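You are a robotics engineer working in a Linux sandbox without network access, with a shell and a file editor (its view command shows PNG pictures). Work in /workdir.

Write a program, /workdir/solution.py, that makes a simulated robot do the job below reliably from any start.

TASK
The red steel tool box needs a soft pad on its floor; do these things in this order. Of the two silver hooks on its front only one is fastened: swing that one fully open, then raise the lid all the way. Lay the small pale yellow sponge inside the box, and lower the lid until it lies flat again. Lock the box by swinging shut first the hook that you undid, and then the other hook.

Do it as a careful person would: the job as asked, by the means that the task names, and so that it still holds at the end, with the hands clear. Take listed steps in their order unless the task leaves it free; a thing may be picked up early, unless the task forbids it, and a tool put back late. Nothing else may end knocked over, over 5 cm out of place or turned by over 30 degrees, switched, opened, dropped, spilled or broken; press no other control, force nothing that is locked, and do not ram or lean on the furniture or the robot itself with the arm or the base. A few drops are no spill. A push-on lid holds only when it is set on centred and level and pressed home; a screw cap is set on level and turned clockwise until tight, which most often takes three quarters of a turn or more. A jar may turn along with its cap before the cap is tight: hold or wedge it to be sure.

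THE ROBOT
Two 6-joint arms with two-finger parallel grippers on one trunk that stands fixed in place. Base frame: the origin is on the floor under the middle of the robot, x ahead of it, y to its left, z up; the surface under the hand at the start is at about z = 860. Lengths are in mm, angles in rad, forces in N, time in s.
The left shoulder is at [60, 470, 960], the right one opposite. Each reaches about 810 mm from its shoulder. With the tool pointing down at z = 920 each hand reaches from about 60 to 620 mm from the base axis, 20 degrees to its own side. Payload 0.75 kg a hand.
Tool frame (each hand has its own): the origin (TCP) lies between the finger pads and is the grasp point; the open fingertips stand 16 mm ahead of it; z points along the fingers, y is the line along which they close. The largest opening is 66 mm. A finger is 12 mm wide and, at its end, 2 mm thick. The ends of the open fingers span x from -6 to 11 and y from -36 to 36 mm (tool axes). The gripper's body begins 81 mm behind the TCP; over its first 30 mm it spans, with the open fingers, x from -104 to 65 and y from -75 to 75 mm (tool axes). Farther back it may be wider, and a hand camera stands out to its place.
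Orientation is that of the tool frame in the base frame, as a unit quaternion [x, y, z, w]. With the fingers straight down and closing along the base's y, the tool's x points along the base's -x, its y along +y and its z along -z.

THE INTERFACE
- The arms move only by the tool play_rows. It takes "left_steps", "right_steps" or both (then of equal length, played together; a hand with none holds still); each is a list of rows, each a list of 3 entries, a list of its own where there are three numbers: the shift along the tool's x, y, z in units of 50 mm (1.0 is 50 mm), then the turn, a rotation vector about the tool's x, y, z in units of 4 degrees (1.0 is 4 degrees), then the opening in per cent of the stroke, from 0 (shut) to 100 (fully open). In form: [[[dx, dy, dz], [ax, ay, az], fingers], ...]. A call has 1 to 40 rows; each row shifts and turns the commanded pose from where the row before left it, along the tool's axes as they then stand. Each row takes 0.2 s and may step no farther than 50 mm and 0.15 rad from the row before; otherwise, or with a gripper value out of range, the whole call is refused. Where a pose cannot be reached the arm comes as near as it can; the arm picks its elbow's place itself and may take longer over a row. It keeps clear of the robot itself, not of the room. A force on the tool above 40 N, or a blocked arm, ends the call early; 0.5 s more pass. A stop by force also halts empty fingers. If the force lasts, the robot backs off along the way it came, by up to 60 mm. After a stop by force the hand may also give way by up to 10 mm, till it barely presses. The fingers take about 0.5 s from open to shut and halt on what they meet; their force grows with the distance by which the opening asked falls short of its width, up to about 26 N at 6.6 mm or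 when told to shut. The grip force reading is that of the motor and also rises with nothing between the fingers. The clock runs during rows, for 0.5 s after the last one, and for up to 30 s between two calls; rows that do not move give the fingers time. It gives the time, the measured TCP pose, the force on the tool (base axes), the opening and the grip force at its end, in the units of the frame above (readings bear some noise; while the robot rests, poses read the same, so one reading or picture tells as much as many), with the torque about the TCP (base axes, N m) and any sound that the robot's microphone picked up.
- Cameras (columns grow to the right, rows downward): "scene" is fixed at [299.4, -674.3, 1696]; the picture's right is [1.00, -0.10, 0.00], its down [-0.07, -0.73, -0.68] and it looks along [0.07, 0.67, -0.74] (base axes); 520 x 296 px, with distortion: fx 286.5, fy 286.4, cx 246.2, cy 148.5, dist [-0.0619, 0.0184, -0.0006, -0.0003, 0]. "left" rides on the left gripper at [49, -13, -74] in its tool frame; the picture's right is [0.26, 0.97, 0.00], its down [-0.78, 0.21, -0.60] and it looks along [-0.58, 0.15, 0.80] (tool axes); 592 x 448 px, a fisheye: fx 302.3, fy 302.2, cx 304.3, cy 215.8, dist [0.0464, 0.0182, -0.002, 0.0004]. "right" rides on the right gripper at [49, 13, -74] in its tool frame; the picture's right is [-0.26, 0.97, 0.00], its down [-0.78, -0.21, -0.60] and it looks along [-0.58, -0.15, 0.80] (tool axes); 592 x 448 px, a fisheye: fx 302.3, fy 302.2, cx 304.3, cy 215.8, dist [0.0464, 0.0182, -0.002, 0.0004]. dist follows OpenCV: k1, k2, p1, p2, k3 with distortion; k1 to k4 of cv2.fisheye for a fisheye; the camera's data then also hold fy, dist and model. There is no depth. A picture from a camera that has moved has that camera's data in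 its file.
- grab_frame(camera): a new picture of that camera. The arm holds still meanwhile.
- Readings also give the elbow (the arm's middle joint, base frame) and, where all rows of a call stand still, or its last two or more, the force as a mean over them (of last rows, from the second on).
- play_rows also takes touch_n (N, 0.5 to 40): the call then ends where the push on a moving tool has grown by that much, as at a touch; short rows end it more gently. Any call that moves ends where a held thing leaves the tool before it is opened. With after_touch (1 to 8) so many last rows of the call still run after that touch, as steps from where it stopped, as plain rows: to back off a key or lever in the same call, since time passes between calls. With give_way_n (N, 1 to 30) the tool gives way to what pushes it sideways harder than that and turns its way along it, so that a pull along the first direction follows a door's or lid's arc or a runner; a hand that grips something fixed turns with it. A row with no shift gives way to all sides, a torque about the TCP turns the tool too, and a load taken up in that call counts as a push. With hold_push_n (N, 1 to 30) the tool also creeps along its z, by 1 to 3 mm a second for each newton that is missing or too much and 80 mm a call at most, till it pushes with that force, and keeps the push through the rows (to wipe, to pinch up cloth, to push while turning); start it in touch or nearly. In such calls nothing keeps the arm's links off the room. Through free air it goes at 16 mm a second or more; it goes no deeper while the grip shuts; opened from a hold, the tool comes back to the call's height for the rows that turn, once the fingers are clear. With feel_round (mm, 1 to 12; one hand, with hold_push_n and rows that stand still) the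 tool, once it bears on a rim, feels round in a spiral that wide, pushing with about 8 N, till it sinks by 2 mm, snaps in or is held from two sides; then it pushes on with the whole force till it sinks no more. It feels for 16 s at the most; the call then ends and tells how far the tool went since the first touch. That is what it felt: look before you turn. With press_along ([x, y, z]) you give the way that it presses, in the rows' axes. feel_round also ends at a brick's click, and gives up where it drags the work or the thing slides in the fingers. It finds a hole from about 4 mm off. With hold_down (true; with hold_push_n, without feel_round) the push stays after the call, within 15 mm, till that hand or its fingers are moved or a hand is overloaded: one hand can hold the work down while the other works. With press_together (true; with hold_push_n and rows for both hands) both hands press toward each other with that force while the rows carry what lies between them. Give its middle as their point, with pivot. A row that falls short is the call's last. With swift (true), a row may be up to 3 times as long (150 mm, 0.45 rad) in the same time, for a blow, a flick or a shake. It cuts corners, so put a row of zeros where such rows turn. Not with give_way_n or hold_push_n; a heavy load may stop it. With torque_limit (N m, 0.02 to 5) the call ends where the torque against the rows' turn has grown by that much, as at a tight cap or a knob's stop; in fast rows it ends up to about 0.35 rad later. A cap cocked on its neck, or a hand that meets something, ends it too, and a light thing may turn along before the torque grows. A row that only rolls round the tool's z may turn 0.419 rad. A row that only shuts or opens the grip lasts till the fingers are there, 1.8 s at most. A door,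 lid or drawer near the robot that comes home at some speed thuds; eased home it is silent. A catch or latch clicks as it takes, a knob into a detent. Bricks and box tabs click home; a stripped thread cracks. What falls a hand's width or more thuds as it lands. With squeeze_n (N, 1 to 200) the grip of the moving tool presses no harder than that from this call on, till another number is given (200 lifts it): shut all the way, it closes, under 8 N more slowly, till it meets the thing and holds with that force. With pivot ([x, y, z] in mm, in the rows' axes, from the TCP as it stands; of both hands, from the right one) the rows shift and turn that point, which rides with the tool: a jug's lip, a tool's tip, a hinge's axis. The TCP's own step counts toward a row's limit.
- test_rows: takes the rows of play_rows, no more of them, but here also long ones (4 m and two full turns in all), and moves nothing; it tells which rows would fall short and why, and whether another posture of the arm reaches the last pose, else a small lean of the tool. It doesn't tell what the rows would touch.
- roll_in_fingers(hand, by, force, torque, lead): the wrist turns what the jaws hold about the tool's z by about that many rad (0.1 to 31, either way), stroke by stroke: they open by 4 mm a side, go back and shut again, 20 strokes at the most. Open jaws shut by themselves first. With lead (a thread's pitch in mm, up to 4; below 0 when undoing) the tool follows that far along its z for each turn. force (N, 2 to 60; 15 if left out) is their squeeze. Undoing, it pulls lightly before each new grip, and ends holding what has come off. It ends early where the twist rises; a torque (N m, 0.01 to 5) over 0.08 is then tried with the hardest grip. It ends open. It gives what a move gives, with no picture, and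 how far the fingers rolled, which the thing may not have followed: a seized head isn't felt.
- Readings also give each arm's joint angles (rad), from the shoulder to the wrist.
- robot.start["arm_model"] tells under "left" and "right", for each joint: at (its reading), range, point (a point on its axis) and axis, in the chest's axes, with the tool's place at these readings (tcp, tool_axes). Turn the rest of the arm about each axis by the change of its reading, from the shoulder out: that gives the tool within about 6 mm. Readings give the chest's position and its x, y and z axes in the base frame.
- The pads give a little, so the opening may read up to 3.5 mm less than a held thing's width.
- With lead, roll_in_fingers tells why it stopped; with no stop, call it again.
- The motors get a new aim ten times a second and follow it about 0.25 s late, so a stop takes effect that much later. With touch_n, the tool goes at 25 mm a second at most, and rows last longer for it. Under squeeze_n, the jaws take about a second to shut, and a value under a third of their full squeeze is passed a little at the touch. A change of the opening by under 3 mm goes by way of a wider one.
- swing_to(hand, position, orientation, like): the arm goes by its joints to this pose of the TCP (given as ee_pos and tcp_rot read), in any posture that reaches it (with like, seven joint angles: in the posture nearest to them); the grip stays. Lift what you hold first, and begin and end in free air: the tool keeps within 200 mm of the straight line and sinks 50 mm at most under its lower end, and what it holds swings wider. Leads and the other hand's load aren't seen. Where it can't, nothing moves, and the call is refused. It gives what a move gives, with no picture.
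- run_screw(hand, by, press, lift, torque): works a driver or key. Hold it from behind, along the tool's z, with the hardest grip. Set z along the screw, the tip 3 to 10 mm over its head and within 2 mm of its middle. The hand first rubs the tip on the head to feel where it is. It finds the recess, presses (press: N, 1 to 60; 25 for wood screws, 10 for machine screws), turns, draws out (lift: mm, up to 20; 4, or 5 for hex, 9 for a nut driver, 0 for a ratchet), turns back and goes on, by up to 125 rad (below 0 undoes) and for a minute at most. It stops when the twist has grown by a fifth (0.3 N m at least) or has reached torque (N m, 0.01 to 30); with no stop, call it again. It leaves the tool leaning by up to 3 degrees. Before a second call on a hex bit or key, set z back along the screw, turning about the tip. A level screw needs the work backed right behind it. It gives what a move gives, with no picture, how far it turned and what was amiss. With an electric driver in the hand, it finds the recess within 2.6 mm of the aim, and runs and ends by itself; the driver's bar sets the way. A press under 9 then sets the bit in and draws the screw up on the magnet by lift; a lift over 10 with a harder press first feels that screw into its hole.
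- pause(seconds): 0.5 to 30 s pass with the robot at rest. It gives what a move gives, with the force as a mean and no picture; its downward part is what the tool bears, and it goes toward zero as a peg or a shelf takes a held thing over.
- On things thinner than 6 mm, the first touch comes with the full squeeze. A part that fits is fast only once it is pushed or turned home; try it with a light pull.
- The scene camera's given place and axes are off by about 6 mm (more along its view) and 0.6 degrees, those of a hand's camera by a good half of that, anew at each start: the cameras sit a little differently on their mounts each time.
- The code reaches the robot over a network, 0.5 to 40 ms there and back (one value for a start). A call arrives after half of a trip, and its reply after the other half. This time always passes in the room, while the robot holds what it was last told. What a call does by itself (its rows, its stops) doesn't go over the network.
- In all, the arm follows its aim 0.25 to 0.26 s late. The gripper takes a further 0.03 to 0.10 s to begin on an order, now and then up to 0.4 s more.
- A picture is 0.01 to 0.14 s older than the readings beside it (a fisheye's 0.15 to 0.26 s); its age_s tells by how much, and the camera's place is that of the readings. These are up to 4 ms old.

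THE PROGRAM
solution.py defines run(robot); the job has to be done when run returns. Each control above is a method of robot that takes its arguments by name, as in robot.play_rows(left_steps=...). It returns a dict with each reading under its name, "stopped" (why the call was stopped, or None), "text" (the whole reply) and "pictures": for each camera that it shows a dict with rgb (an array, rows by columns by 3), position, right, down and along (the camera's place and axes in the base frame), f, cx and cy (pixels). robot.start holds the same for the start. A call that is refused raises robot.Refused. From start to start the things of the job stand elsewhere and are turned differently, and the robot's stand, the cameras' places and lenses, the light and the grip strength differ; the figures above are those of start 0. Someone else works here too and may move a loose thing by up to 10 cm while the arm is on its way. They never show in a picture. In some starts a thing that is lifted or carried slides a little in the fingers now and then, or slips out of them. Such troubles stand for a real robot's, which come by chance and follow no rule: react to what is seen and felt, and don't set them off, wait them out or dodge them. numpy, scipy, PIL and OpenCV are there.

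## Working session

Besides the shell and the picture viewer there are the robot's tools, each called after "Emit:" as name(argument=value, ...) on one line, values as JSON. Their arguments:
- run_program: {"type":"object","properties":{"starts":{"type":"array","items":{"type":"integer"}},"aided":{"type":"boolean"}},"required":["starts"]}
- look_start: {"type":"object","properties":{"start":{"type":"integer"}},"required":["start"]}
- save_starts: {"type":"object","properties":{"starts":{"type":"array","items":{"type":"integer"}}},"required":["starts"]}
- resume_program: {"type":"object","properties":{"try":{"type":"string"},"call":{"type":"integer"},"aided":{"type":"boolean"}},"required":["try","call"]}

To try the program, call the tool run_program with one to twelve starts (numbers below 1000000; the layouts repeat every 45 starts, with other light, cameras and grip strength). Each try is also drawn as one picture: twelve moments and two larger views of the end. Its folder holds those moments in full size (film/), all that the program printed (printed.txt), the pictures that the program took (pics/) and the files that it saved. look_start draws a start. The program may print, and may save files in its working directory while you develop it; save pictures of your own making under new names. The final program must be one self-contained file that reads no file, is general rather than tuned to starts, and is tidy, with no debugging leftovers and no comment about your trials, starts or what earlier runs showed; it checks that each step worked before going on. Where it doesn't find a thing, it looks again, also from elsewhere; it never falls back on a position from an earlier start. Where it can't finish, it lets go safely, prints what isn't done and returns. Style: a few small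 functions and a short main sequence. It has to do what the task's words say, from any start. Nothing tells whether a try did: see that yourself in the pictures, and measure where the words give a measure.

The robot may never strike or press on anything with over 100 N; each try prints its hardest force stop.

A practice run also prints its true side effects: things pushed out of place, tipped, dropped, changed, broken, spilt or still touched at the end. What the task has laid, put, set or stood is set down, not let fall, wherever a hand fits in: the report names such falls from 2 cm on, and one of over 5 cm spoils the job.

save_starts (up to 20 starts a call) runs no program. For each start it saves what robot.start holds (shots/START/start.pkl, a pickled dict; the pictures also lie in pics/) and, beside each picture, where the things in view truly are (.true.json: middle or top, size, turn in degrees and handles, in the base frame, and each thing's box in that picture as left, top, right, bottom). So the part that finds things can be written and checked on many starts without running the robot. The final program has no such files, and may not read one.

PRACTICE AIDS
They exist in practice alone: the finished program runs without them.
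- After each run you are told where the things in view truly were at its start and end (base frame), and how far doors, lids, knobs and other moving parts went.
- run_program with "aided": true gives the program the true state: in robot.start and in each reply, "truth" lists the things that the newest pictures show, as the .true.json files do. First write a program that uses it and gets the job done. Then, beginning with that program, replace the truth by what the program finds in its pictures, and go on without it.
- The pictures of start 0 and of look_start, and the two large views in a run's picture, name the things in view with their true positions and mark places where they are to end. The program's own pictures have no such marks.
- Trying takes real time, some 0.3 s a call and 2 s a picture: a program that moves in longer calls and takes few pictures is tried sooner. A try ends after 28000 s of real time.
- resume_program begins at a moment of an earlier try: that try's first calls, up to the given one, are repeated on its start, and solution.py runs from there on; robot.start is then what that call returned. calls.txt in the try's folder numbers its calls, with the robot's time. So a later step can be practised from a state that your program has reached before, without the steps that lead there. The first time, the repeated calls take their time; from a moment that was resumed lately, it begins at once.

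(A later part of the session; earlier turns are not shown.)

```bash
cd /workdir && cat solution.py | sed -n 1,420p
```

```text
"""Unhook and open the red tool box, lay the sponge inside, close the box and hook it again.

Every contact is aimed by fitting a model of the box to a hand camera's picture. Where a part of the
box is out of the arms' reach, the box is slid closer by its handle and put back at the end.
Lengths are in mm and angles in degrees; poses are 4x4 matrices, or arrays of them.
"""
import itertools
from collections import namedtuple
from contextlib import suppress

import cv2
import numpy as np
from numpy.linalg import inv, norm
from scipy.ndimage import map_coordinates
from scipy.optimize import least_squares, minimize
from scipy.spatial import ConvexHull
from scipy.spatial.distance import cdist
from scipy.spatial.transform import Rotation

TABLE = 860


class Trouble(Exception):
    """A step did not have the effect that it should have."""


# ---------------------------------------------------------------- geometry

def shift(*xyz):
    """Translation by a vector, or by three coordinates."""
    v = np.asarray(xyz[0]) if len(xyz) == 1 else np.stack(np.broadcast_arrays(*xyz), -1)
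    T = np.tile(np.eye(4), v.shape[:-1] + (1, 1))
    T[..., :3, 3] = v
    return T


def turn(axis, degrees):
    i, j = {"x": (1, 2), "y": (2, 0), "z": (0, 1)}[axis]
    a = np.radians(degrees)
    T = np.tile(np.eye(4), np.shape(a) + (1, 1))
    T[..., i, i], T[..., i, j], T[..., j, i], T[..., j, j] = np.cos(a), -np.sin(a), np.sin(a), np.cos(a)
    return T


def pose(rotation, position=(0, 0, 0)):
    T = shift(position)
    T[..., :3, :3] = rotation
    return T


def spin(degrees):
    """Rotation matrix of a rotation vector."""
    return Rotation.from_rotvec(degrees, degrees=True).as_matrix()


def spin_of(T):
    return Rotation.from_matrix(T[..., :3, :3]).as_rotvec(degrees=True)


def apply(T, points):
    return np.asarray(points, float) @ np.swapaxes(T[..., :3, :3], -1, -2) + T[..., None, :3, 3]


def unit(v):
    return v / (norm(v, axis=-1, keepdims=True) + 1e-12)


def angle(y, x):
    return np.degrees(np.arctan2(y, x))


def on_table(x, y, yaw):
    return shift(x, y, TABLE) @ turn("z", yaw)


def flat(T):
    """The x, y and yaw of a pose."""
    return np.array([T[0, 3], T[1, 3], angle(T[1, 0], T[0, 0])])


def combinations(*values):
    """Every combination of the values, as one column for each argument."""
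    return np.array(list(itertools.product(*values)), float).T[..., None]


class Solid:
    """A convex solid, with the colour that it has in pictures."""

    def __init__(self, points, colour=None):
        hull = ConvexHull(points)
        self.points, self.colour = hull.points[hull.vertices], colour
        self.planes = np.unique(hull.equations.round(5), axis=0)

    def gap(self, points):
        return (points @ self.planes[:, :3].T + self.planes[:, 3]).max(-1)

    def ray_lengths(self, eye, rays):
        slopes = rays @ self.planes[:, :3].T
        lengths = -(self.planes[:, :3] @ eye + self.planes[:, 3]) / np.where(abs(slopes) < 1e-9, 1e-9, slopes)
        entry = np.where(slopes < 0, lengths, 0).max(1)
        return np.where(entry < np.where(slopes >= 0, lengths, np.inf).min(1), entry, np.inf)

    def outline(self, eye, spacing):
        """Points along the outline as seen from the eye, and the outline's direction there."""
        gaps = self.planes[:, :3] @ eye + self.planes[:, 3]
        if gaps.max() < 1:
            return np.zeros((0, 3)), np.zeros((0, 3))
        ahead, sights = -self.planes[gaps.argmax(), :3], self.points - eye
        ring = self.points[ConvexHull(sights @ across(ahead).T / (sights @ ahead)[:, None]).vertices]
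        sides = np.roll(ring, -1, 0) - ring
        counts = (norm(sides, axis=1) / spacing + 0.7).astype(int)
        side = np.repeat(np.arange(len(ring)), counts)
        along = np.concatenate([(np.arange(n) + 0.5) / max(n, 1) for n in counts])
        return ring[side] + sides[side] * along[:, None], unit(sides[side])


def across(direction):
    first = unit(np.cross(direction, [0.3, 0.5, 0.8]))
    return np.array([first, np.cross(unit(direction), first)])


def block(x, y, z, colour=None, rounding=0):
    signs = np.array(list(itertools.product((-1, 1), repeat=3)))
    corners = np.array(list(itertools.product(x, y, z))) - rounding * signs
    return Solid(np.concatenate([corners + rounding * signs * unit(d) for d in signs[1:] + 1]), colour)


def rod(start, end, radius, colour):
    t = np.arange(12) * np.pi / 6
    ring = radius * np.column_stack([np.cos(t), np.sin(t)]) @ across(np.subtract(end, start))
    return Solid(np.concatenate([ring + start, ring + end]), colour)


# ---------------------------------------------------------------- the things
# Box frame: origin under the middle of the box, x from its left hook to its right one, y to its back.

LID_OPEN, HOOK_OPEN, BOX_GYRATION = 105, 60, 110
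HOOK_X, HOOK_Z, PIN_Y, PIN_Z, HANDLE_Z = (-120, 120), 85, -114.3, 140.8, 200.5
DISC = rod((0, -109, 0), (0, -103.2, 0), 12, "metal")
HOOK = [block((5.6, 13), (-109, -103.2), (0, 67.4), "unknown"),
        block((-12, 13), (-109, -103.2), (60.6, 68.4), "unknown"),
        block((7.5, 11), (-125, -109), (44, 63), "unknown")]
SHELL = block((-200, 200), (-100, 100), (0, 167), "red", 6)
BODY = block((-200, 200), (-100, 100), (0, 122), "red", 6)
LID = block((-200, 200), (-100, 100), (118, 167), "red", 6)
LID_FITTINGS = ([rod((-48, 0, HANDLE_Z), (48, 0, HANDLE_Z), 4.3, "chrome")]
                + [block((x - 13, x + 13), (-9, 9), (167, 209), "unknown") for x in (-60, 60)]
                + [rod((x, -115.2, PIN_Z), (x, -113.4, PIN_Z), 5.9, "metal") for x in HOOK_X]
                + [rod((x, -114, PIN_Z), (x, -100, PIN_Z), 3.3, "metal") for x in HOOK_X])
SPONGE = block((-32.5, 32.5), (-22.5, 22.5), (0, 28), "yellow", 5)


def lid_frame(degrees):
    return shift(0, 102, 120) @ turn("x", -np.asarray(degrees)) @ shift(0, -102, -120)


def hook_frame(index, degrees):
    return shift(HOOK_X[index], 0, HOOK_Z) @ turn("y", degrees)


class Box:
    """What is known of the box; a hook whose angle is not known has None."""

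    def __init__(self, place, lid, hooks):
        self.pose, self.lid, self.hooks = place, lid, hooks

    def parts(self):
        lid = lid_frame(self.lid)
        parts = [(BODY, np.eye(4)), (LID, lid)] if self.lid else [(SHELL, lid)]
        parts += [(solid, lid) for solid in LID_FITTINGS]
        for index, degrees in enumerate(self.hooks):
            solids = [DISC] if degrees is None else [DISC] + HOOK
            parts += [(solid, hook_frame(index, degrees or 0)) for solid in solids]
        return parts


# ---------------------------------------------------------------- the hand, in the tool frame

STROKE = 66
FINGER = [Solid([(-2, -1.5, 17), (11, -1.5, 17), (11, 3, 17), (-2, 3, 17), (-28, 0, -60), (-28, 32, -60),
                 (-10, -1, -10), (19, -1, -25), (19, 19, -25), (25, 0, -60), (25, 32, -60)], "unknown"),
          Solid([(x, y, z) for x, z in ((18, -33), (26, -42), (31, -50), (31, -58), (26, -85), (-25, -85), (-22, -40))
                 for y in (0, 34)], "unknown")]
FINGER_EDGES = [((-0.57, -0.33, 15.15), (-17.52, 4.1, -35), 14), ((1.4, -0.33, 15.15), (5.3, -0.33, 15.15), 4),
                ((9.53, 1.3, 14), (16.75, 15.1, -20), 14)]
FINGERTIP_SKIN = np.array(  # of the shut fingers, from the middle of their end, with a margin
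    [(u * (7 + 0.27 * d) - 0.06 * d, v * (2.8 + 0.39 * d), -d)
     for d in range(22) for u in (-1, 0, 1) for v in (-1, 0, 1) if u or v])
HAND_BALLS = np.array(  # x, y, z, radius: the finger roots, the rail, the two cameras and the wrist
    [(x, y, -50, 4) for x in (-14, 18) for y in (-18, 18)] + [(x, y, -22, 0) for x in (-9, 13) for y in (-12, 12)]
    + [(x, y, -95, 15) for x in (-15, 10) for y in np.linspace(-62, 62, 6)]
    + [(52, -13, -80, 14), (52, 13, -80, 14), (-88, 0, -120, 28), (-50, 0, -120, 18)]
    + [(-5, 0, z, 36) for z in (-140, -170, -200)], float)


def finger_frames(opening):
    return [np.diag([1, side, 1, 1.0]) @ shift(0, opening / 2, 0) for side in (1, -1)]


def camera_mount(side):
    axes = [[0.256 * side, -0.7753, -0.5773], [0.9667, 0.2055 * side, 0.1527 * side], [0, -0.5971, 0.8022]]
    return pose(Rotation.from_matrix(axes).as_matrix(), (49, -13 * side, -74))


# ---------------------------------------------------------------- pictures

class View:
    """A picture, the pose of its camera, and the fingers that stand in it."""

    def __init__(self, picture, camera=None, fingers=()):
        self.picture, self.fingers = picture, list(fingers)
        axes = np.column_stack([picture["right"], picture["down"], picture["along"]])
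        self.camera = pose(Rotation.from_matrix(axes).as_matrix(), picture["position"]) if camera is None else camera
        self.fisheye = picture["model"] == "fisheye"
        self.lens = [*picture["dist"][:4 if self.fisheye else 2][::-1], 1]
        self.focal, self.centre = [picture["f"], picture["fy"]], [picture["cx"], picture["cy"]]
        self.rgb = cv2.GaussianBlur(picture["rgb"].astype(np.float32), (0, 0), 0.6)
        red, green, blue = cv2.split(self.rgb)
        self.redness = (red - green - abs(green - blue)) / (red + 20)
        self.yellowness = (green - blue - 0.5 * abs(red - green)) / (green + 20)

    def project(self, points):
        """Pixels of points that are given in the camera's frame."""
        radius = norm(points[..., :2], axis=-1, keepdims=True) + 1e-9
        t = np.arctan2(radius, points[..., 2:])
        t = t if self.fisheye else np.tan(np.minimum(t, 1))
        return points[..., :2] / radius * t * np.polyval(self.lens, t * t) * self.focal + self.centre

    def rays(self, pixels):
        xy = (pixels - self.centre) / self.focal
        radius = t = norm(xy, axis=-1, keepdims=True) + 1e-9
        for _ in range(6):
            t = radius / np.polyval(self.lens, t * t)
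        t = t if self.fisheye else np.arctan(t)
        return np.concatenate([xy / radius * np.sin(t), np.cos(t)], -1)

    def pixels(self, points):
        return self.project(apply(inv(self.camera), points))

    def on_plane(self, pixels, height):
        rays = self.rays(pixels) @ self.camera[:3, :3].T
        return self.camera[:3, 3] + rays * (height - self.camera[2, 3]) / np.minimum(rays[..., 2:], -1e-3)

    def shows(self, pixels):
        """Which pixels lie in the picture and clear of the fingers."""
        shown = (pixels > 4).all(-1) & (pixels < np.array(self.rgb.shape[1::-1]) - 5).all(-1)
        if self.fingers:
            shown &= (first_hits(self.fingers, self.rays(pixels.reshape(-1, 2))) < 0).reshape(shown.shape)
        return shown

    def normals(self, points, directions):
        tangents = unit(self.project(points + 0.1 * directions) - self.project(points))
        return tangents[:, ::-1] * [1, -1]


def sample(image, pixels):
    return map_coordinates(image, [pixels[..., 1], pixels[..., 0]], order=1, mode="nearest")


def first_hits(parts, rays):
    """For each ray from the camera, the index of the part that it meets first, or -1."""
    lengths = np.array([solid.ray_lengths(inv(T)[:3, 3], rays @ T[:3, :3]) for solid, T in parts])
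    return np.where(np.isfinite(lengths.min(0)), lengths.argmin(0), -1)


def find_steps(image, fine_image, pixels, normals, reach):
    """Where the image drops along each normal, and by how much; the fine image places the drop exactly."""
    offsets = np.arange(-reach - 2, reach + 2.1, 0.5)
    line = pixels[:, None] + offsets[:, None] * normals[:, None]
    coarse, fine, offsets = sample(image, line), sample(fine_image, line), offsets[3:-3]
    drops, slopes = coarse[:, :-6] - coarse[:, 6:], fine[:, 2:-4] - fine[:, 4:-2]
    best = np.argmax(np.minimum(drops, 0.3) * (1 - 0.5 * (offsets / reach) ** 2) + 0.2 * drops, 1)
    near = np.clip(best[:, None] + np.arange(-4, 5), 0, len(offsets) - 1)
    weights = np.maximum(np.take_along_axis(slopes, near, 1), 1e-3) ** 2
    found = pixels + normals * np.average(offsets[near], 1, weights)[:, None]
    return found, drops[np.arange(len(best)), best]


def fit_edges(view, edges, images, least_step, frame, spread, reaches):
    """The motion that lays a model's edges on the picture's, and which edges then agree.

    The spread tells how far the model is likely to be shifted along the frame's axes and turned about them.
    """
    def motion(x):
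        return frame @ pose(spin(x[3:]), x[:3]) @ inv(frame)

    def misses(x):
        return ((view.project(apply(motion(x), points)) - found) * normals).sum(1)

    x, stiffness, agree = np.zeros(6), np.array(spread) ** -2.0, np.zeros(0, bool)
    for reach in reaches:
        points, normals = edges(motion(x), reach)
        if len(points) < 10:
            continue
        found, steps = find_steps(*images, view.project(points), normals, reach)
        points, scale = apply(inv(motion(x)), points), max(reach / 4, 0.8)
        for _ in range(4):
            miss = misses(x)
            slopes = np.array([misses(x + 0.01 * e) - miss for e in np.eye(6)]) / 0.01
            weighted = slopes * (steps > least_step) / (2 * scale + 2 * miss ** 2 / scale)
            x = x - np.linalg.solve(weighted @ slopes.T + np.diag(stiffness), weighted @ miss + stiffness * x)
        agree = (steps > least_step) & (abs(misses(x)) < 1.5)
    return motion(x), agree


def fit_mount(view, mount):
    """The true place of a hand camera, from the edges of the open fingers in its picture."""
    def edges(motion, _):
        points, normals = [], []
        for frame, (start, end, count) in itertools.product(finger_frames(STROKE), FINGER_EDGES):
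            T, line = motion @ inv(mount) @ frame, np.linspace(start, end, count + 1)[1:]
            inner = np.column_stack([np.full(count, 3), np.ones(count), np.minimum(line[:, 2] - 3, 12)])
            line, inner = apply(T, line), apply(T, inner)
            normal = view.normals(line, unit(line[-1] - line[0]))
            outward = ((view.project(line) - view.project(inner)) * normal).sum(1, keepdims=True)
            points, normals = points + [line], normals + [normal * np.sign(outward)]
        return np.concatenate(points), np.concatenate(normals)

    grey = view.rgb.mean(2)
    motion, agree = fit_edges(view, edges, (-0.3 * np.log(grey + 25), -grey), 0.09,
                              np.eye(4), (3, 3, 3, 0.2, 0.2, 0.2), (25, 15, 8, 5, 3, 3))
    return mount @ inv(motion) if agree.mean() > 0.5 else mount


def fit_box(view, box, frame, spread, reaches):
    """The pose of the box near the one expected, and which of its visible edges agree with the picture."""
    expected = inv(view.camera) @ box.pose

    def edges(motion, reach):
        parts = [(solid, motion @ expected @ T) for solid, T in box.parts()]
        outlines = [(i, T, *solid.outline(inv(T)[:3, 3], 6 if solid.colour == "red" else 2))
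                    for i, (solid, T) in enumerate(parts) if solid.colour != "unknown"]
        owners = np.concatenate([np.full(len(p), i) for i, _, p, _ in outlines])
        points = np.concatenate([apply(T, p) for _, T, p, _ in outlines])
        normals = view.normals(points, np.concatenate([d @ T[:3, :3].T for _, T, _, d in outlines]))
        pixels, scene = view.project(points), parts + view.fingers
        colours = np.array([solid.colour for solid, _ in scene] + ["none"])
        inner, rim, beside, outer = [first_hits(scene, view.rays(pixels + d * normals)) for d in (-2, -0.3, 0.3, 2)]
        red = colours[owners] == "red"
        backdrop = np.where(red, "none", "red")
        clean = ((rim == owners) & (colours[inner] == colours[owners]) & (colours[beside] == backdrop)
                 & (colours[outer] == backdrop) & view.shows(pixels))
        handle = colours[owners] == "chrome"
        near_handle = (cdist(pixels, pixels[handle & (rim == owners)]) < min(reach, 20)).any(1)
        upward = (motion @ expected @ lid_frame(box.lid))[:3, 2]
        mirrors_lid = handle & (unit(view.rays(pixels + normals) - view.rays(pixels)) @ upward < -0.2)
        clean &= np.where(red, ~near_handle, ~mirrors_lid & (reach < 10))
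        return points[clean], (normals * np.where(red, 1, -1)[:, None])[clean]

    images = np.minimum(view.redness, 0.27), view.rgb[..., 0] - view.rgb[..., 1]
    motion, agree = fit_edges(view, edges, images, 0.12, inv(view.camera) @ frame, spread, reaches)
    return view.camera @ motion @ expected, agree


def blobs(mask, least_area):
    """The convex outlines of a mask's patches, the largest first, each with its pixels."""
    count, labels, stats, _ = cv2.connectedComponentsWithStats(
        cv2.morphologyEx(mask.astype(np.uint8), cv2.MORPH_OPEN, np.ones((3, 3), np.uint8)))
    for label in sorted(range(1, count), key=lambda i: -stats[i, cv2.CC_STAT_AREA]):
        if stats[label, cv2.CC_STAT_AREA] >= least_area:
            pixels = np.argwhere(labels == label)[:, ::-1].astype(np.float32)
            borders = np.concatenate([pixels + d for d in np.float32([[0.5, 0], [-0.5, 0], [0, 0.5], [0, -0.5]])])
            yield cv2.convexHull(borders), pixels


def match_outline(view, points, outline, yaws=(0, 60, 120)):
    """The pose, at about the table's height, in which a thing has this outline, and how well it fills it (0 to 1)."""
    def place(x):
        return shift(0, 0, x[3]) @ on_table(*x[:3])

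    def fill(x):
        hull = cv2.convexHull(view.pixels(apply(place(x), points)).astype(np.float32))
        shared = cv2.intersectConvexConvex(hull, outline)[0]
        return shared / (cv2.contourArea(hull) + cv2.contourArea(outline) - shared)

    def search(yaw):
        simplex = [*middle[:2], yaw, 0] + np.diag([0, 15, 15, 15, 10])[:, 1:]
        options = {"initial_simplex": simplex, "xatol": 0.5, "fatol": 0.01}
        return minimize(lambda x: (x[3] / 80) ** 2 - fill(x), simplex[0], method="Nelder-Mead", options=options).x

    middle = view.on_plane((outline.min(0) + outline.max(0)) / 2, TABLE + points[:, 2].mean())[0]
    best = max(map(search, yaws), key=fill)
    return place(best), fill(best)


def find_box(view, lid, yaws):
    """A rough pose of the box with its lid at this angle, and how sure that is."""
    points = np.concatenate([BODY.points, apply(lid_frame(lid), LID.points)])
    patches = list(blobs(view.redness > 0.2, 60))
    outlines = [cv2.convexHull(np.concatenate([p[0] for p in patches[:n]])) for n in (1, 2)[:len(patches)]]
    return max((match_outline(view, points, o, yaws) for o in outlines), key=lambda m: m[1], default=(None, 0))


def sponge_colour(view, pixels):
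    """How well a patch's colour suits the sponge (up to 1): paler than the room, and less orange than wood."""
    colours = np.array([sample(channel, pixels) for channel in cv2.split(view.rgb)])
    pallor = np.percentile(colours[1], 75) / np.percentile(view.rgb[..., 1], 80)
    red, green, blue = colours.mean(1) / view.rgb[view.redness < 0.1].mean(0)
    return min(pallor / 1.2, 1) * min(2 - 3 * (red - green) / max(red - blue, 0.1), 1)


def find_sponge(views):
    """The pose of the patch that is most like the sponge, or None if none is like it."""
    matches = [(None, 0.62)]
    for view, least in itertools.product(views, (0.09, 0.13)):
        for outline, pixels in blobs(view.yellowness > least, 30):
            middle = view.on_plane(pixels.mean(0), TABLE + 14)
            distance = norm(middle - view.camera[:3, 3])
            size = np.sqrt(len(pixels)) * distance / view.focal[0]
            if 35 < size < 90 and norm(middle[:2]) < 800 and view.shows(outline[:, 0]).all():
                place, fill = match_outline(view, SPONGE.points, outline)
                solidity = len(pixels) / cv2.contourArea(outline)
                matches.append((place, fill * solidity * sponge_colour(view, pixels)))
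    return max(matches, key=lambda match: match[1])[0]


def yellow_area(view, box):
    """The area of the box's floor that looks yellow, in square mm."""
    floor = combinations(range(-190, 191, 5), range(-90, 91, 5), [20])[..., 0].T
    pixels = view.pixels(apply(box.pose, floor))
```

```bash
cd /workdir && cat solution.py | sed -n 420,800p
```

```text
    pixels = view.pixels(apply(box.pose, floor))
    return 25 * (view.shows(pixels) & (sample(view.yellowness, pixels) > 0.07)).sum()


def metal_share(view, box, points):
    """For each set of points in the box's frame, the share that does not look red."""
    pixels = view.pixels(apply(box.pose, points))
    shown = view.shows(pixels)
    metal = np.clip((0.3 - sample(view.redness, pixels)) / 0.15, 0, 1)
    return (metal * shown).sum(-1) / np.maximum(shown.sum(-1), 0.6 * shown.shape[-1])


def front_evidence(views, box):
    """Positive where the hooks' discs are seen on what is taken for the front, negative where they are missing."""
    discs = np.array([(x + dx, -108, HOOK_Z + dz) for x in HOOK_X for dx in (-6, 0, 6) for dz in (-6, 0, 6)])
    evidence = 0
    for view, disc in itertools.product(views, np.split(discs, 2)):
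        facing = -unit(apply(inv(box.pose), [view.camera[:3, 3]])[0] - disc[4])[1]
        contrast = metal_share(view, box, disc) - metal_share(view, box, disc - [28, 0, 0])
        evidence += max(facing - 0.1, 0) * view.shows(view.pixels(apply(box.pose, disc))).mean() * (contrast - 0.35)
    return evidence


def hook_angle(view, box, index):
    """The angle at which the hook's outline stands out best from the red around it, or None."""
    def contrast(degrees):
        T = inv(view.camera) @ box.pose @ hook_frame(index, degrees)
        points, directions = map(np.concatenate, zip(*[solid.outline(inv(T)[:3, 3], 2) for solid in HOOK]))
        points = apply(T, points)
        pixels, normals = view.project(points), view.normals(points, directions @ T[:3, :3].T)
        inner, outer = pixels - 1.5 * normals, pixels + 1.5 * normals
        free = first_hits([(solid, T) for solid in (DISC, *HOOK)], view.rays(outer)) < 0
        shown = free & view.shows(inner) & view.shows(outer)
        drops = np.clip(2 - 2 * sample(red, inner) / sample(red, outer), -1, 1)
        return drops[shown].sum() / max(shown.sum(), 0.6 * free.sum())

    red = np.maximum(view.rgb[..., 0] - view.rgb[..., 1], 0) + 10
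    angles = np.arange(-6, HOOK_OPEN + 7)
    contrasts = np.array([contrast(degrees) for degrees in angles])
    if contrasts.max() < 0.3:
        return None
    return np.average(angles, weights=np.maximum(contrasts - 0.85 * contrasts.max(), 0))


def table_edge(views, box):
    """The x of the table's near edge: the first long straight step in colour between the box and the robot."""
    xs = np.arange(apply(box.pose, SHELL.points)[:, 0].min(), 100, -3)
    grid = np.stack(np.broadcast_arrays(xs[:, None], box.pose[1, 3] + np.arange(-500, 500, 10), TABLE), -1)
    strengths = []
    for view in views:
        pixels = view.pixels(grid)
        shown = view.shows(pixels) & (sample(view.redness, pixels) < 0.2)
        shades = np.stack([np.log(sample(channel, pixels) + 20) for channel in cv2.split(view.rgb)], -1)
        steps, valid = shades[4:] - shades[:-4], shown[4:] & shown[:-4]
        strengths.append([norm(np.median(s[v], 0)) if v.sum() > 20 else 0 for s, v in zip(steps, valid)])
    strengths = np.sort(strengths, 0)[-2]
    if strengths.max() < 0.15:
        raise Trouble("the table's edge was not seen")
    return xs[2:-2][np.argmax(strengths > max(0.15, strengths.max() / 2))] - 5


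# ---------------------------------------------------------------- the arms

UPPER_ARM, FOREARM, HAND_LENGTH = 305.9, 300, 199.7
JOINT_LOW, JOINT_HIGH = np.array([[-175, -92, 0, -175, 0, -175], [175, 81, 166, 175, 126, 175]])
JOINT_STEPS = np.array([3, 2.5, 3, 6, 5, 7])
ERROR_SPREAD = np.array([1, 1, 1, 3, 2, 2, 8, 8, 4])


def links(side, joints):
    """Frames at the elbow, the wrist and the tool; side is 1 for the left arm and -1 for the right one."""
    waist, shoulder, elbow, roll, pitch, twist = np.moveaxis(joints, -1, 0)
    E = shift(60, 470 * side, 960) @ turn("z", waist) @ turn("y", shoulder) @ shift(0, 0, UPPER_ARM)
    W = E @ turn("y", elbow) @ shift(0, 0, FOREARM)
    return E, W, W @ turn("z", roll) @ turn("y", pitch) @ turn("z", twist) @ shift(0, 0, HAND_LENGTH)


def joints_for(side, tool, least_bend=0):
    """The joint angles for a pose of the tool, and the wrist's distance from the shoulder."""
    x, y, z = np.moveaxis(tool[..., :3, 3] - HAND_LENGTH * tool[..., :3, 2] - [60, 470 * side, 960], -1, 0)
    reach = norm([x, y, z], axis=0)
    cosine = (reach ** 2 - UPPER_ARM ** 2 - FOREARM ** 2) / (2 * UPPER_ARM * FOREARM)
    bend = np.arccos(np.clip(cosine, -1, np.cos(np.radians(least_bend))))
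    shoulder = angle(np.hypot(x, y), z) - angle(FOREARM * np.sin(bend), UPPER_ARM + FOREARM * np.cos(bend))
    hand = turn("y", -shoulder - np.degrees(bend)) @ turn("z", -angle(y, x)) @ tool
    return np.stack([angle(y, x), shoulder, np.degrees(bend), angle(hand[..., 1, 2], hand[..., 0, 2]),
                     angle(norm(hand[..., :2, 2], axis=-1), hand[..., 2, 2]),
                     angle(hand[..., 2, 1], -hand[..., 2, 0])], -1), reach


def softness(side, joints):
    """How far each joint sags under the arm's weight, and how far friction holds it back."""
    level = turn("z", -joints[0])
    upper, fore, hand = [(level @ T)[:2, 2] for T in links(side, joints)]
    load, twist = 0.89 * upper[0] + 0.32 * fore[0] + 0.23 * hand[0], -0.54 * fore[0] * hand[1]
    sag = [0, 0.43 + load, 0.21 + 0.14 * fore[0] + 0.12 * hand[0], twist, -0.03, 0]
    return np.array(sag), np.array([0.16, 0.65 + 0.6 * abs(load), 0.4, 0.1 + 0.5 * abs(twist), 0.15, 0.15])


def hidden_share(side, tool, eye):
    """The share of the work space that an arm hides from a camera."""
    corners = [(60, 470 * side, 960), *(T[:3, 3] for T in links(side, joints_for(side, tool)[0]))]
    arm = np.linspace(corners[:-1], corners[1:], 7).reshape(-1, 3)
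    space = combinations(range(250, 651, 50), range(-300, 401, 50), (TABLE + 20, TABLE + 160))[..., 0].T
    return (norm(np.cross(unit(space - eye)[:, None], arm - eye), axis=-1).min(1) < 80).mean()


def between(start, end, step, turn_step):
    """Poses on the straight way from start to end, no more than a step apart."""
    rotation, offset = spin_of(inv(start) @ end), end[:3, 3] - start[:3, 3]
    count = int(max(norm(offset) / step, norm(rotation) / turn_step)) + 1
    t = np.arange(1, count + 1)[:, None] / count
    return pose(start[:3, :3] @ spin(t * rotation), start[:3, 3] + t * offset)


def eased(postures):
    """The same way, begun and ended slowly."""
    count = len(postures) + 3
    speeds = np.minimum(np.minimum(np.arange(count) + 1.5, np.arange(count, 0, -1)), 5)
    stations = np.cumsum(speeds) / speeds.sum() * (len(postures) - 1)
    return np.array([np.interp(stations, range(len(postures)), joint) for joint in postures.T]).T


class Arm:
    """One arm. Its joints and its stand are a little off from the readings; pictures teach it by how much."""

    def __init__(self, robot, name):
        self.robot, self.name, self.side = robot, name, 1 if name == "left" else -1
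        self.errors, self.sightings = np.zeros(9), []
        self.mount, self.opening = fit_mount(View(robot.start["pictures"][name]), camera_mount(self.side)), STROKE
        self.note(robot.start)
        self.aim, self.heading = None, np.zeros(6)
        self.lookout = shift(190, 380 * self.side, 1270) @ turn("z", -45 * self.side) @ turn("y", 152)
        aside = [links(self.side, np.array([waist * self.side, 3, 52, 0, 115, 0]))[2] for waist in (45, 90, 135)]
        eye = np.array(robot.start["pictures"]["scene"]["position"])
        self.rest = min([self.lookout, *aside], key=lambda rest: max(hidden_share(self.side, rest, eye), 0.05))

    def note(self, reply):
        rotation = Rotation.from_quat(reply[self.name + "_tcp_rot"]).as_matrix()
        self.joints = joints_for(self.side, pose(rotation, reply[self.name + "_ee_pos"]))[0]
        self.width = reply[self.name + "_gripper_width"]

    def true_pose(self, joints, errors):
        return shift(errors[6:]) @ links(self.side, joints + errors[:6])[2]

    def postures(self, poses):
        """The joint readings with which the hand is truly at these poses; the arm is never quite stretched."""
        return joints_for(self.side, shift(-self.errors[6:]) @ poses, least_bend=15)[0] - self.errors[:6]

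    @property
    def pose(self):
        return self.true_pose(self.joints, self.errors)

    def learn(self, seen):
        """Choose the errors that put the hand where it is seen now, and near where it was seen in other postures."""
        def misses(errors):
            gaps = inv(poses) @ self.true_pose(joints, errors)
            return np.append(weights * np.hstack([gaps[:, :3, 3] / 3, spin_of(gaps) / 0.5]), errors / ERROR_SPREAD)

        self.sightings = [s for s in self.sightings if abs(s[0] - self.joints).max() > 12] + [(self.joints, seen)]
        joints, poses = map(np.array, zip(*self.sightings))
        weights = np.c_[[1] * (len(poses) - 1) + [20]]
        self.errors = least_squares(misses, self.errors).x

    def view(self):
        picture = self.robot.grab_frame(camera=self.name)["pictures"][self.name]
        fingers = [(solid, inv(self.mount) @ T) for T in finger_frames(self.width) for solid in FINGER]
        return View(picture, self.pose @ self.mount, fingers)

    def take_aim(self):
        """Make the commanded pose a known one, since rows count from it."""
        if self.aim is None:
            self.heading = np.zeros(6)
            self.aim = links(self.side, self.joints - softness(self.side, self.joints)[0])[2]
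            position, orientation = self.aim[:3, 3].tolist(), Rotation.from_matrix(self.aim[:3, :3]).as_quat().tolist()
            try:
                self.note(self.robot.swing_to(hand=self.name, position=position, orientation=orientation))
            except self.robot.Refused:
                self.aim = links(self.side, self.joints)[2]
        return self.aim

    def play(self, aims, **options):
        """Send the aims as rows, and one more that stands still."""
        for first in range(0, len(aims), 39):
            part = np.array([self.aim, *aims[first:first + 39]])
            steps = inv(part[:-1]) @ part[1:]
            rows = [[(step[:3, 3] / 50).tolist(), (spin_of(step) / 4).tolist(), 100 * self.opening / STROKE]
                    for step in [*steps, np.eye(4)]]
            reply = self.robot.play_rows(**{self.name + "_steps": rows}, **options)
            self.note(reply)
            stopped = "a pose was out of reach" if "out of reach" in reply["text"] else reply["stopped"]
            self.aim = None if stopped else part[-1]
            if stopped:
                raise Trouble(f"the {self.name} arm was stopped: {stopped}")

    def follow(self, postures):
        """Go through the postures, aiming each joint beyond its sag and its friction."""
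        aims, last = [self.take_aim()], self.joints
        for joints in eased(np.array([last, *postures])):
            self.heading, last = np.clip(self.heading + (joints - last) / 0.08, -1, 1), joints
            sag, friction = softness(self.side, joints)
            aim = links(self.side, np.clip(joints - sag + friction * self.heading, JOINT_LOW, JOINT_HIGH))[2]
            aims += list(between(aims[-1], aim, 45, 8))
        self.play(aims[1:])
        if abs(self.joints - last).max() > 8:
            self.aim = None
            raise Trouble(f"the {self.name} arm did not get to where it was sent")

    def move(self, poses, steps=8):
        """Go through the poses in straight lines, by a step a row; each line may have its own step."""
        poses = np.concatenate([[self.pose], np.reshape(poses, (-1, 4, 4))])
        lines = zip(poses, poses[1:], np.broadcast_to(steps, len(poses) - 1))
        way = np.concatenate([between(start, end, step, min(step / 3, 4)) for start, end, step in lines])
        self.follow(self.postures(way))

    def travel(self, goal, height):
        """Go to a pose by the joints, above a height: a long arm draws its shoulder back, a folded one lifts."""
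        line, rise = np.linspace(self.joints, self.postures(goal), 12), np.arange(0, 60, 2)
        folded = np.clip((line[:, 2:3] - 70) / 40, 0, 1)
        drawn_back = line[:, None] - (rise * (1 - folded))[..., None] * np.eye(6)[1]
        raised = shift(0, 0, 5 * rise * folded) @ links(self.side, drawn_back)[2]
        lowest = apply(raised, [*HAND_BALLS[:, :3], (0, 0, 0)])[..., 2].min(-1) - 20
        raised = raised[np.arange(12), np.minimum(lowest, height).argmax(1)]
        route = [line[0], *joints_for(self.side, raised)[0], line[-1]]
        self.follow(np.concatenate([np.linspace(a, b, int(abs((b - a) / JOINT_STEPS).max()) + 2)[1:]
                                    for a, b in zip(route, route[1:])]))

    def grip(self, opening, force=200):
        if opening != self.opening:
            self.opening = opening
            self.play([self.take_aim()] * (8 if force < 200 else 2), squeeze_n=force)
        return self.width


# ---------------------------------------------------------------- plans
# A plan offers many paths of the tool in the box's frame, each from a pose clear of the work and back to one.

Plan = namedtuple("Plan", "paths dislike lid")
FLOOR, STRAIN_LIMIT = 4, 4
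MISPLACEMENTS = np.array([(8, 8, 2), (8, -8, -2)])  # x, y, yaw by which a slid box may miss its station
DOWN = turn("y", 180)
WALLS = [block((x - 2, x + 2), (-100, 100), (0, 120)) for x in (-198, 198)] + [
    block((-200, 200), (y - 2, y + 2), (0, 120)) for y in (-98, 98)]
LID_OBSTACLES = [block((-200, 200), (-100, 100), (118, 167)), block((-66, 66), (-3, 3), (160, 203))]


def make_plan(work, dislike, lid, stand_off):
    before, after = shift(0, 0, -np.broadcast_to(stand_off, 2))
    paths = np.concatenate([work[:, :1] @ before, work, work[:, -1:] @ after], 1)
    return Plan(paths, dislike.ravel(), np.pad(np.broadcast_to(lid, work.shape[1]), 1, "edge"))


def hook_plan(index, goal, attempt=0):
    """The shut fingertips push the hook's tab round its arc; on opening they first pass in front of the pin."""
    if goal == HOOK_OPEN:
        sense, angles = 1, np.linspace(-25, goal + 4 + 2 * attempt, 10)
        depth = np.interp(angles, (24, 36), (-120.3 + attempt, -114))
    else:
        sense, angles, depth = -1, np.linspace(HOOK_OPEN + 14, goal - 7 - 3 * attempt, 10), -112
    shut, opened, outward, roll = combinations(
        (-20, 0, 15, 30, 45), (-20, 0, 15, 25, 35), (6, 10, 15, 22, 35, 50, 65), range(-45, 46, 15))
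    along = shut + (opened - shut) * np.clip(angles / HOOK_OPEN, 0, 1)
    hand = turn("y", along) @ turn("x", outward) @ turn("z", 90 + roll) @ DOWN
    skin = apply(turn("y", -angles) @ hand, FINGERTIP_SKIN)
    z = 50 + 5 * np.maximum(sense * np.sin(np.radians(along - angles)), 0)
    heights = skin[..., 2] + z[..., None]
    y = depth - np.where(heights < 66, skin[..., 1], -99).max(-1)
    at_tab = (skin[..., 1] + y[..., None] > -125) & (abs(heights - 53.5) < 9.5)
    x = 9.25 - sense * (1.75 + np.where(at_tab, sense * skin[..., 0], 0).max(-1))
    tips = hook_frame(index, angles) @ shift(x, y, z) @ turn("y", -angles)
    dislike = np.square([roll / 120, (shut - opened) / 100, (opened - 20) / 100, (outward - 40) / 150]).sum(0)
    return make_plan(tips @ hand @ shift(-4.4, 0, -15.2), dislike, 0, 80)


def handle_grip(about, along, flip):
    return turn("x", about) @ turn("y", along) @ turn("z", flip) @ DOWN @ shift(-2.5, 0, -2)


def slide_plan(offset):
    about, along, flip = combinations(range(-50, 51, 10), range(-50, 51, 10), (0, 180))
    grip = shift(offset, 0, HANDLE_Z) @ handle_grip(about, along, flip)
    return make_plan(np.repeat(grip, 2, 1), (about ** 2 + along ** 2) / 150 ** 2, 0, (110, 60))


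def lid_plan(start, goal):
    """The handle, or a pin of the lid, is pinched so that it can swivel between the fingers."""
    angles = np.linspace(start, goal, 15)
    share = angles / LID_OPEN

    def carried(x, y, z):
        return shift((lid_frame(angles) @ shift(x, y, z))[..., :3, 3])

    shut, raised, along, flip = combinations((-40, -25, -10), (-55, -65, -75), (-45, -30, -15, 0, 15, 30, 45), (0, 180))
    by_handle = carried(0 * flip, 0, HANDLE_Z) @ handle_grip(shut + (raised - shut) * share, along, flip)
    x, shut, raised = combinations(HOOK_X, (45, 60), (50, 60, 70))
    by_pin = (carried(x, PIN_Y, PIN_Z) @ turn("x", shut + (raised - shut) * share) @ turn("z", 90) @ DOWN
              @ shift(-2, 0, -8.5 if start else -10.5))  # a pull draws the pin outward, so it is gripped deeper
    dislike = np.concatenate([(along / 150) ** 2, ((raised - shut) / 80) ** 2])
    return make_plan(np.concatenate([by_handle, by_pin]), dislike, angles, 55)


def sponge_plan(sponge):
    """The sponge, at this pose in the box's frame, is gripped across its width and set down level."""
    lean, flip, x, swivel = combinations(range(-48, 49, 12), (0, 180), range(-100, 101, 25), range(-100, 101, 20))
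    grip = shift(0, 0, 18) @ turn("y", lean) @ turn("z", flip) @ DOWN @ shift(-3, 0, -5)
    pick, lay = sponge @ grip, shift(x, 0, FLOOR) @ turn("z", angle(sponge[1, 0], sponge[0, 0]) + swivel) @ grip
    above_pick, above_lay = [shift(0, 0, 110) @ T @ shift(0, 0, -50) for T in (pick, lay)]
    way = [pick, halfway(pick, above_pick), above_pick, halfway(above_pick, above_lay), above_lay,
           halfway(lay, above_lay), lay, halfway(lay, above_lay), above_lay]
    dislike = (lean / 120) ** 2 + (x / 400) ** 2 + (swivel / 300) ** 2
    return make_plan(np.concatenate(way, 1), dislike, LID_OPEN, (70, 0))


def halfway(first, second):
    return pose(first[..., :3, :3], (first[..., :3, 3] + second[..., :3, 3]) / 2)


def crowding(points, radii, lid, wanted):
    """How far balls in the box's frame fall short of the gap wanted to the box and the table."""
    on_lid = apply(inv(lid_frame(lid)), points)
    gaps = [solid.gap(points) for solid in WALLS] + [solid.gap(on_lid) for solid in LID_OBSTACLES] + [points[..., 2]]
    return (np.maximum(1 - (np.min(gaps, 0) - radii) / wanted, 0) ** 2).max(1).sum(-1) * 2


def strains(side, place, plan):
    """How hard each path is for an arm, with the box at this place: 0 is easy, and about 1 is awkward."""
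    joints, reach = joints_for(side, place @ plan.paths)
    margins = np.minimum(joints - JOINT_LOW - [0, 0, 0, 0, 14, 0], JOINT_HIGH - joints).min(1)
    strain = (plan.dislike + (np.maximum(reach.max(1) - 500, 0) / 78) ** 2 + 99 * (reach.max(1) > 592)
              + (np.maximum(1 - margins / 14, 0) ** 2).sum(-1) * 1.5
              + 99 * (abs(np.diff(joints, axis=1)).max((1, 2)) > 100))
    able = strain < 5
    elbow, wrist, _ = [(inv(place) @ T)[..., None, :3, 3] for T in links(side, joints[able])]
    forearm = wrist + (elbow - wrist) * np.linspace(0.2, 1, 5)[:, None]
    strain[able] += (crowding(apply(plan.paths[able], HAND_BALLS[:, :3]), HAND_BALLS[:, 3], plan.lid, 13)
                     + crowding(forearm, 35, plan.lid, 30))
    return strain


def easiest(place, plan):
    """The least strain of any path, with that arm's side and the path."""
    table = np.array([strains(side, place, plan) for side in (1, -1)])
    arm, path = np.unravel_index(table.argmin(), table.shape)
    return table.min(), (1, -1)[arm], plan.paths[path]


def clearance(place, sponge):
    """How far the sponge's middle lies from the box at this place; below 0 it is inside."""
    return SHELL.gap(apply(inv(place) @ sponge, [(0, 0, 14)]))[..., 0]


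def clear_track(home, sponge, edge, swivel):
    """Corners (x, y, yaw) of the way along which the box may slide: past the sponge, to the table's edge, along it."""
    x, y, yaw = home
    near, away = min(edge + 105, x), np.sign(y - sponge[1, 3])
    for aside in y + away * np.r_[0, 25:200:10]:
        corners = np.array([home, (x, aside, yaw), (near, aside, yaw + swivel),
                            (near - 20, away * max(away * aside, 310), yaw + swivel)])
        if clearance(on_table(*np.linspace(corners[1], corners[2], 8).T), sponge).min() > 65:
            break
    return corners


def point_on(track, station):
    return np.array([np.interp(station, range(len(track)), column) for column in track.T])


def choose_stations(track, hook_plans, sponge):
    """The strain with the best stations on the track, the one for the hooks and the one for the lid and sponge."""
    stations = np.r_[0, 1.25:2:0.25, 2:3.01:0.125]
    points = np.array([point_on(track, station) for station in stations])
    hooks, lid = np.full((2, len(stations)), np.inf)
    for i, point in enumerate(points):
        if SHELL.gap(apply(inv(on_table(*point)), [(60, y, 900) for y in (-470, 470)])).min() > 125:
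            places = on_table(*(point + MISPLACEMENTS).T)
            hooks[i] = max(easiest(place, plan)[0] for place in places for plan in hook_plans)
            lid[i] = max(easiest(place, plan)[0] for place in places
                         for plan in (lid_plan(0, LID_OPEN), sponge_plan(inv(place) @ sponge)))
    gaps = norm(points[:, None, :2] - points[:, :2], axis=-1)
    effort = 0.15 * (gaps > 0) + gaps / 1500
    total = (hooks + effort[0] / 2)[:, None] + (lid + effort[0] / 2) + effort
```

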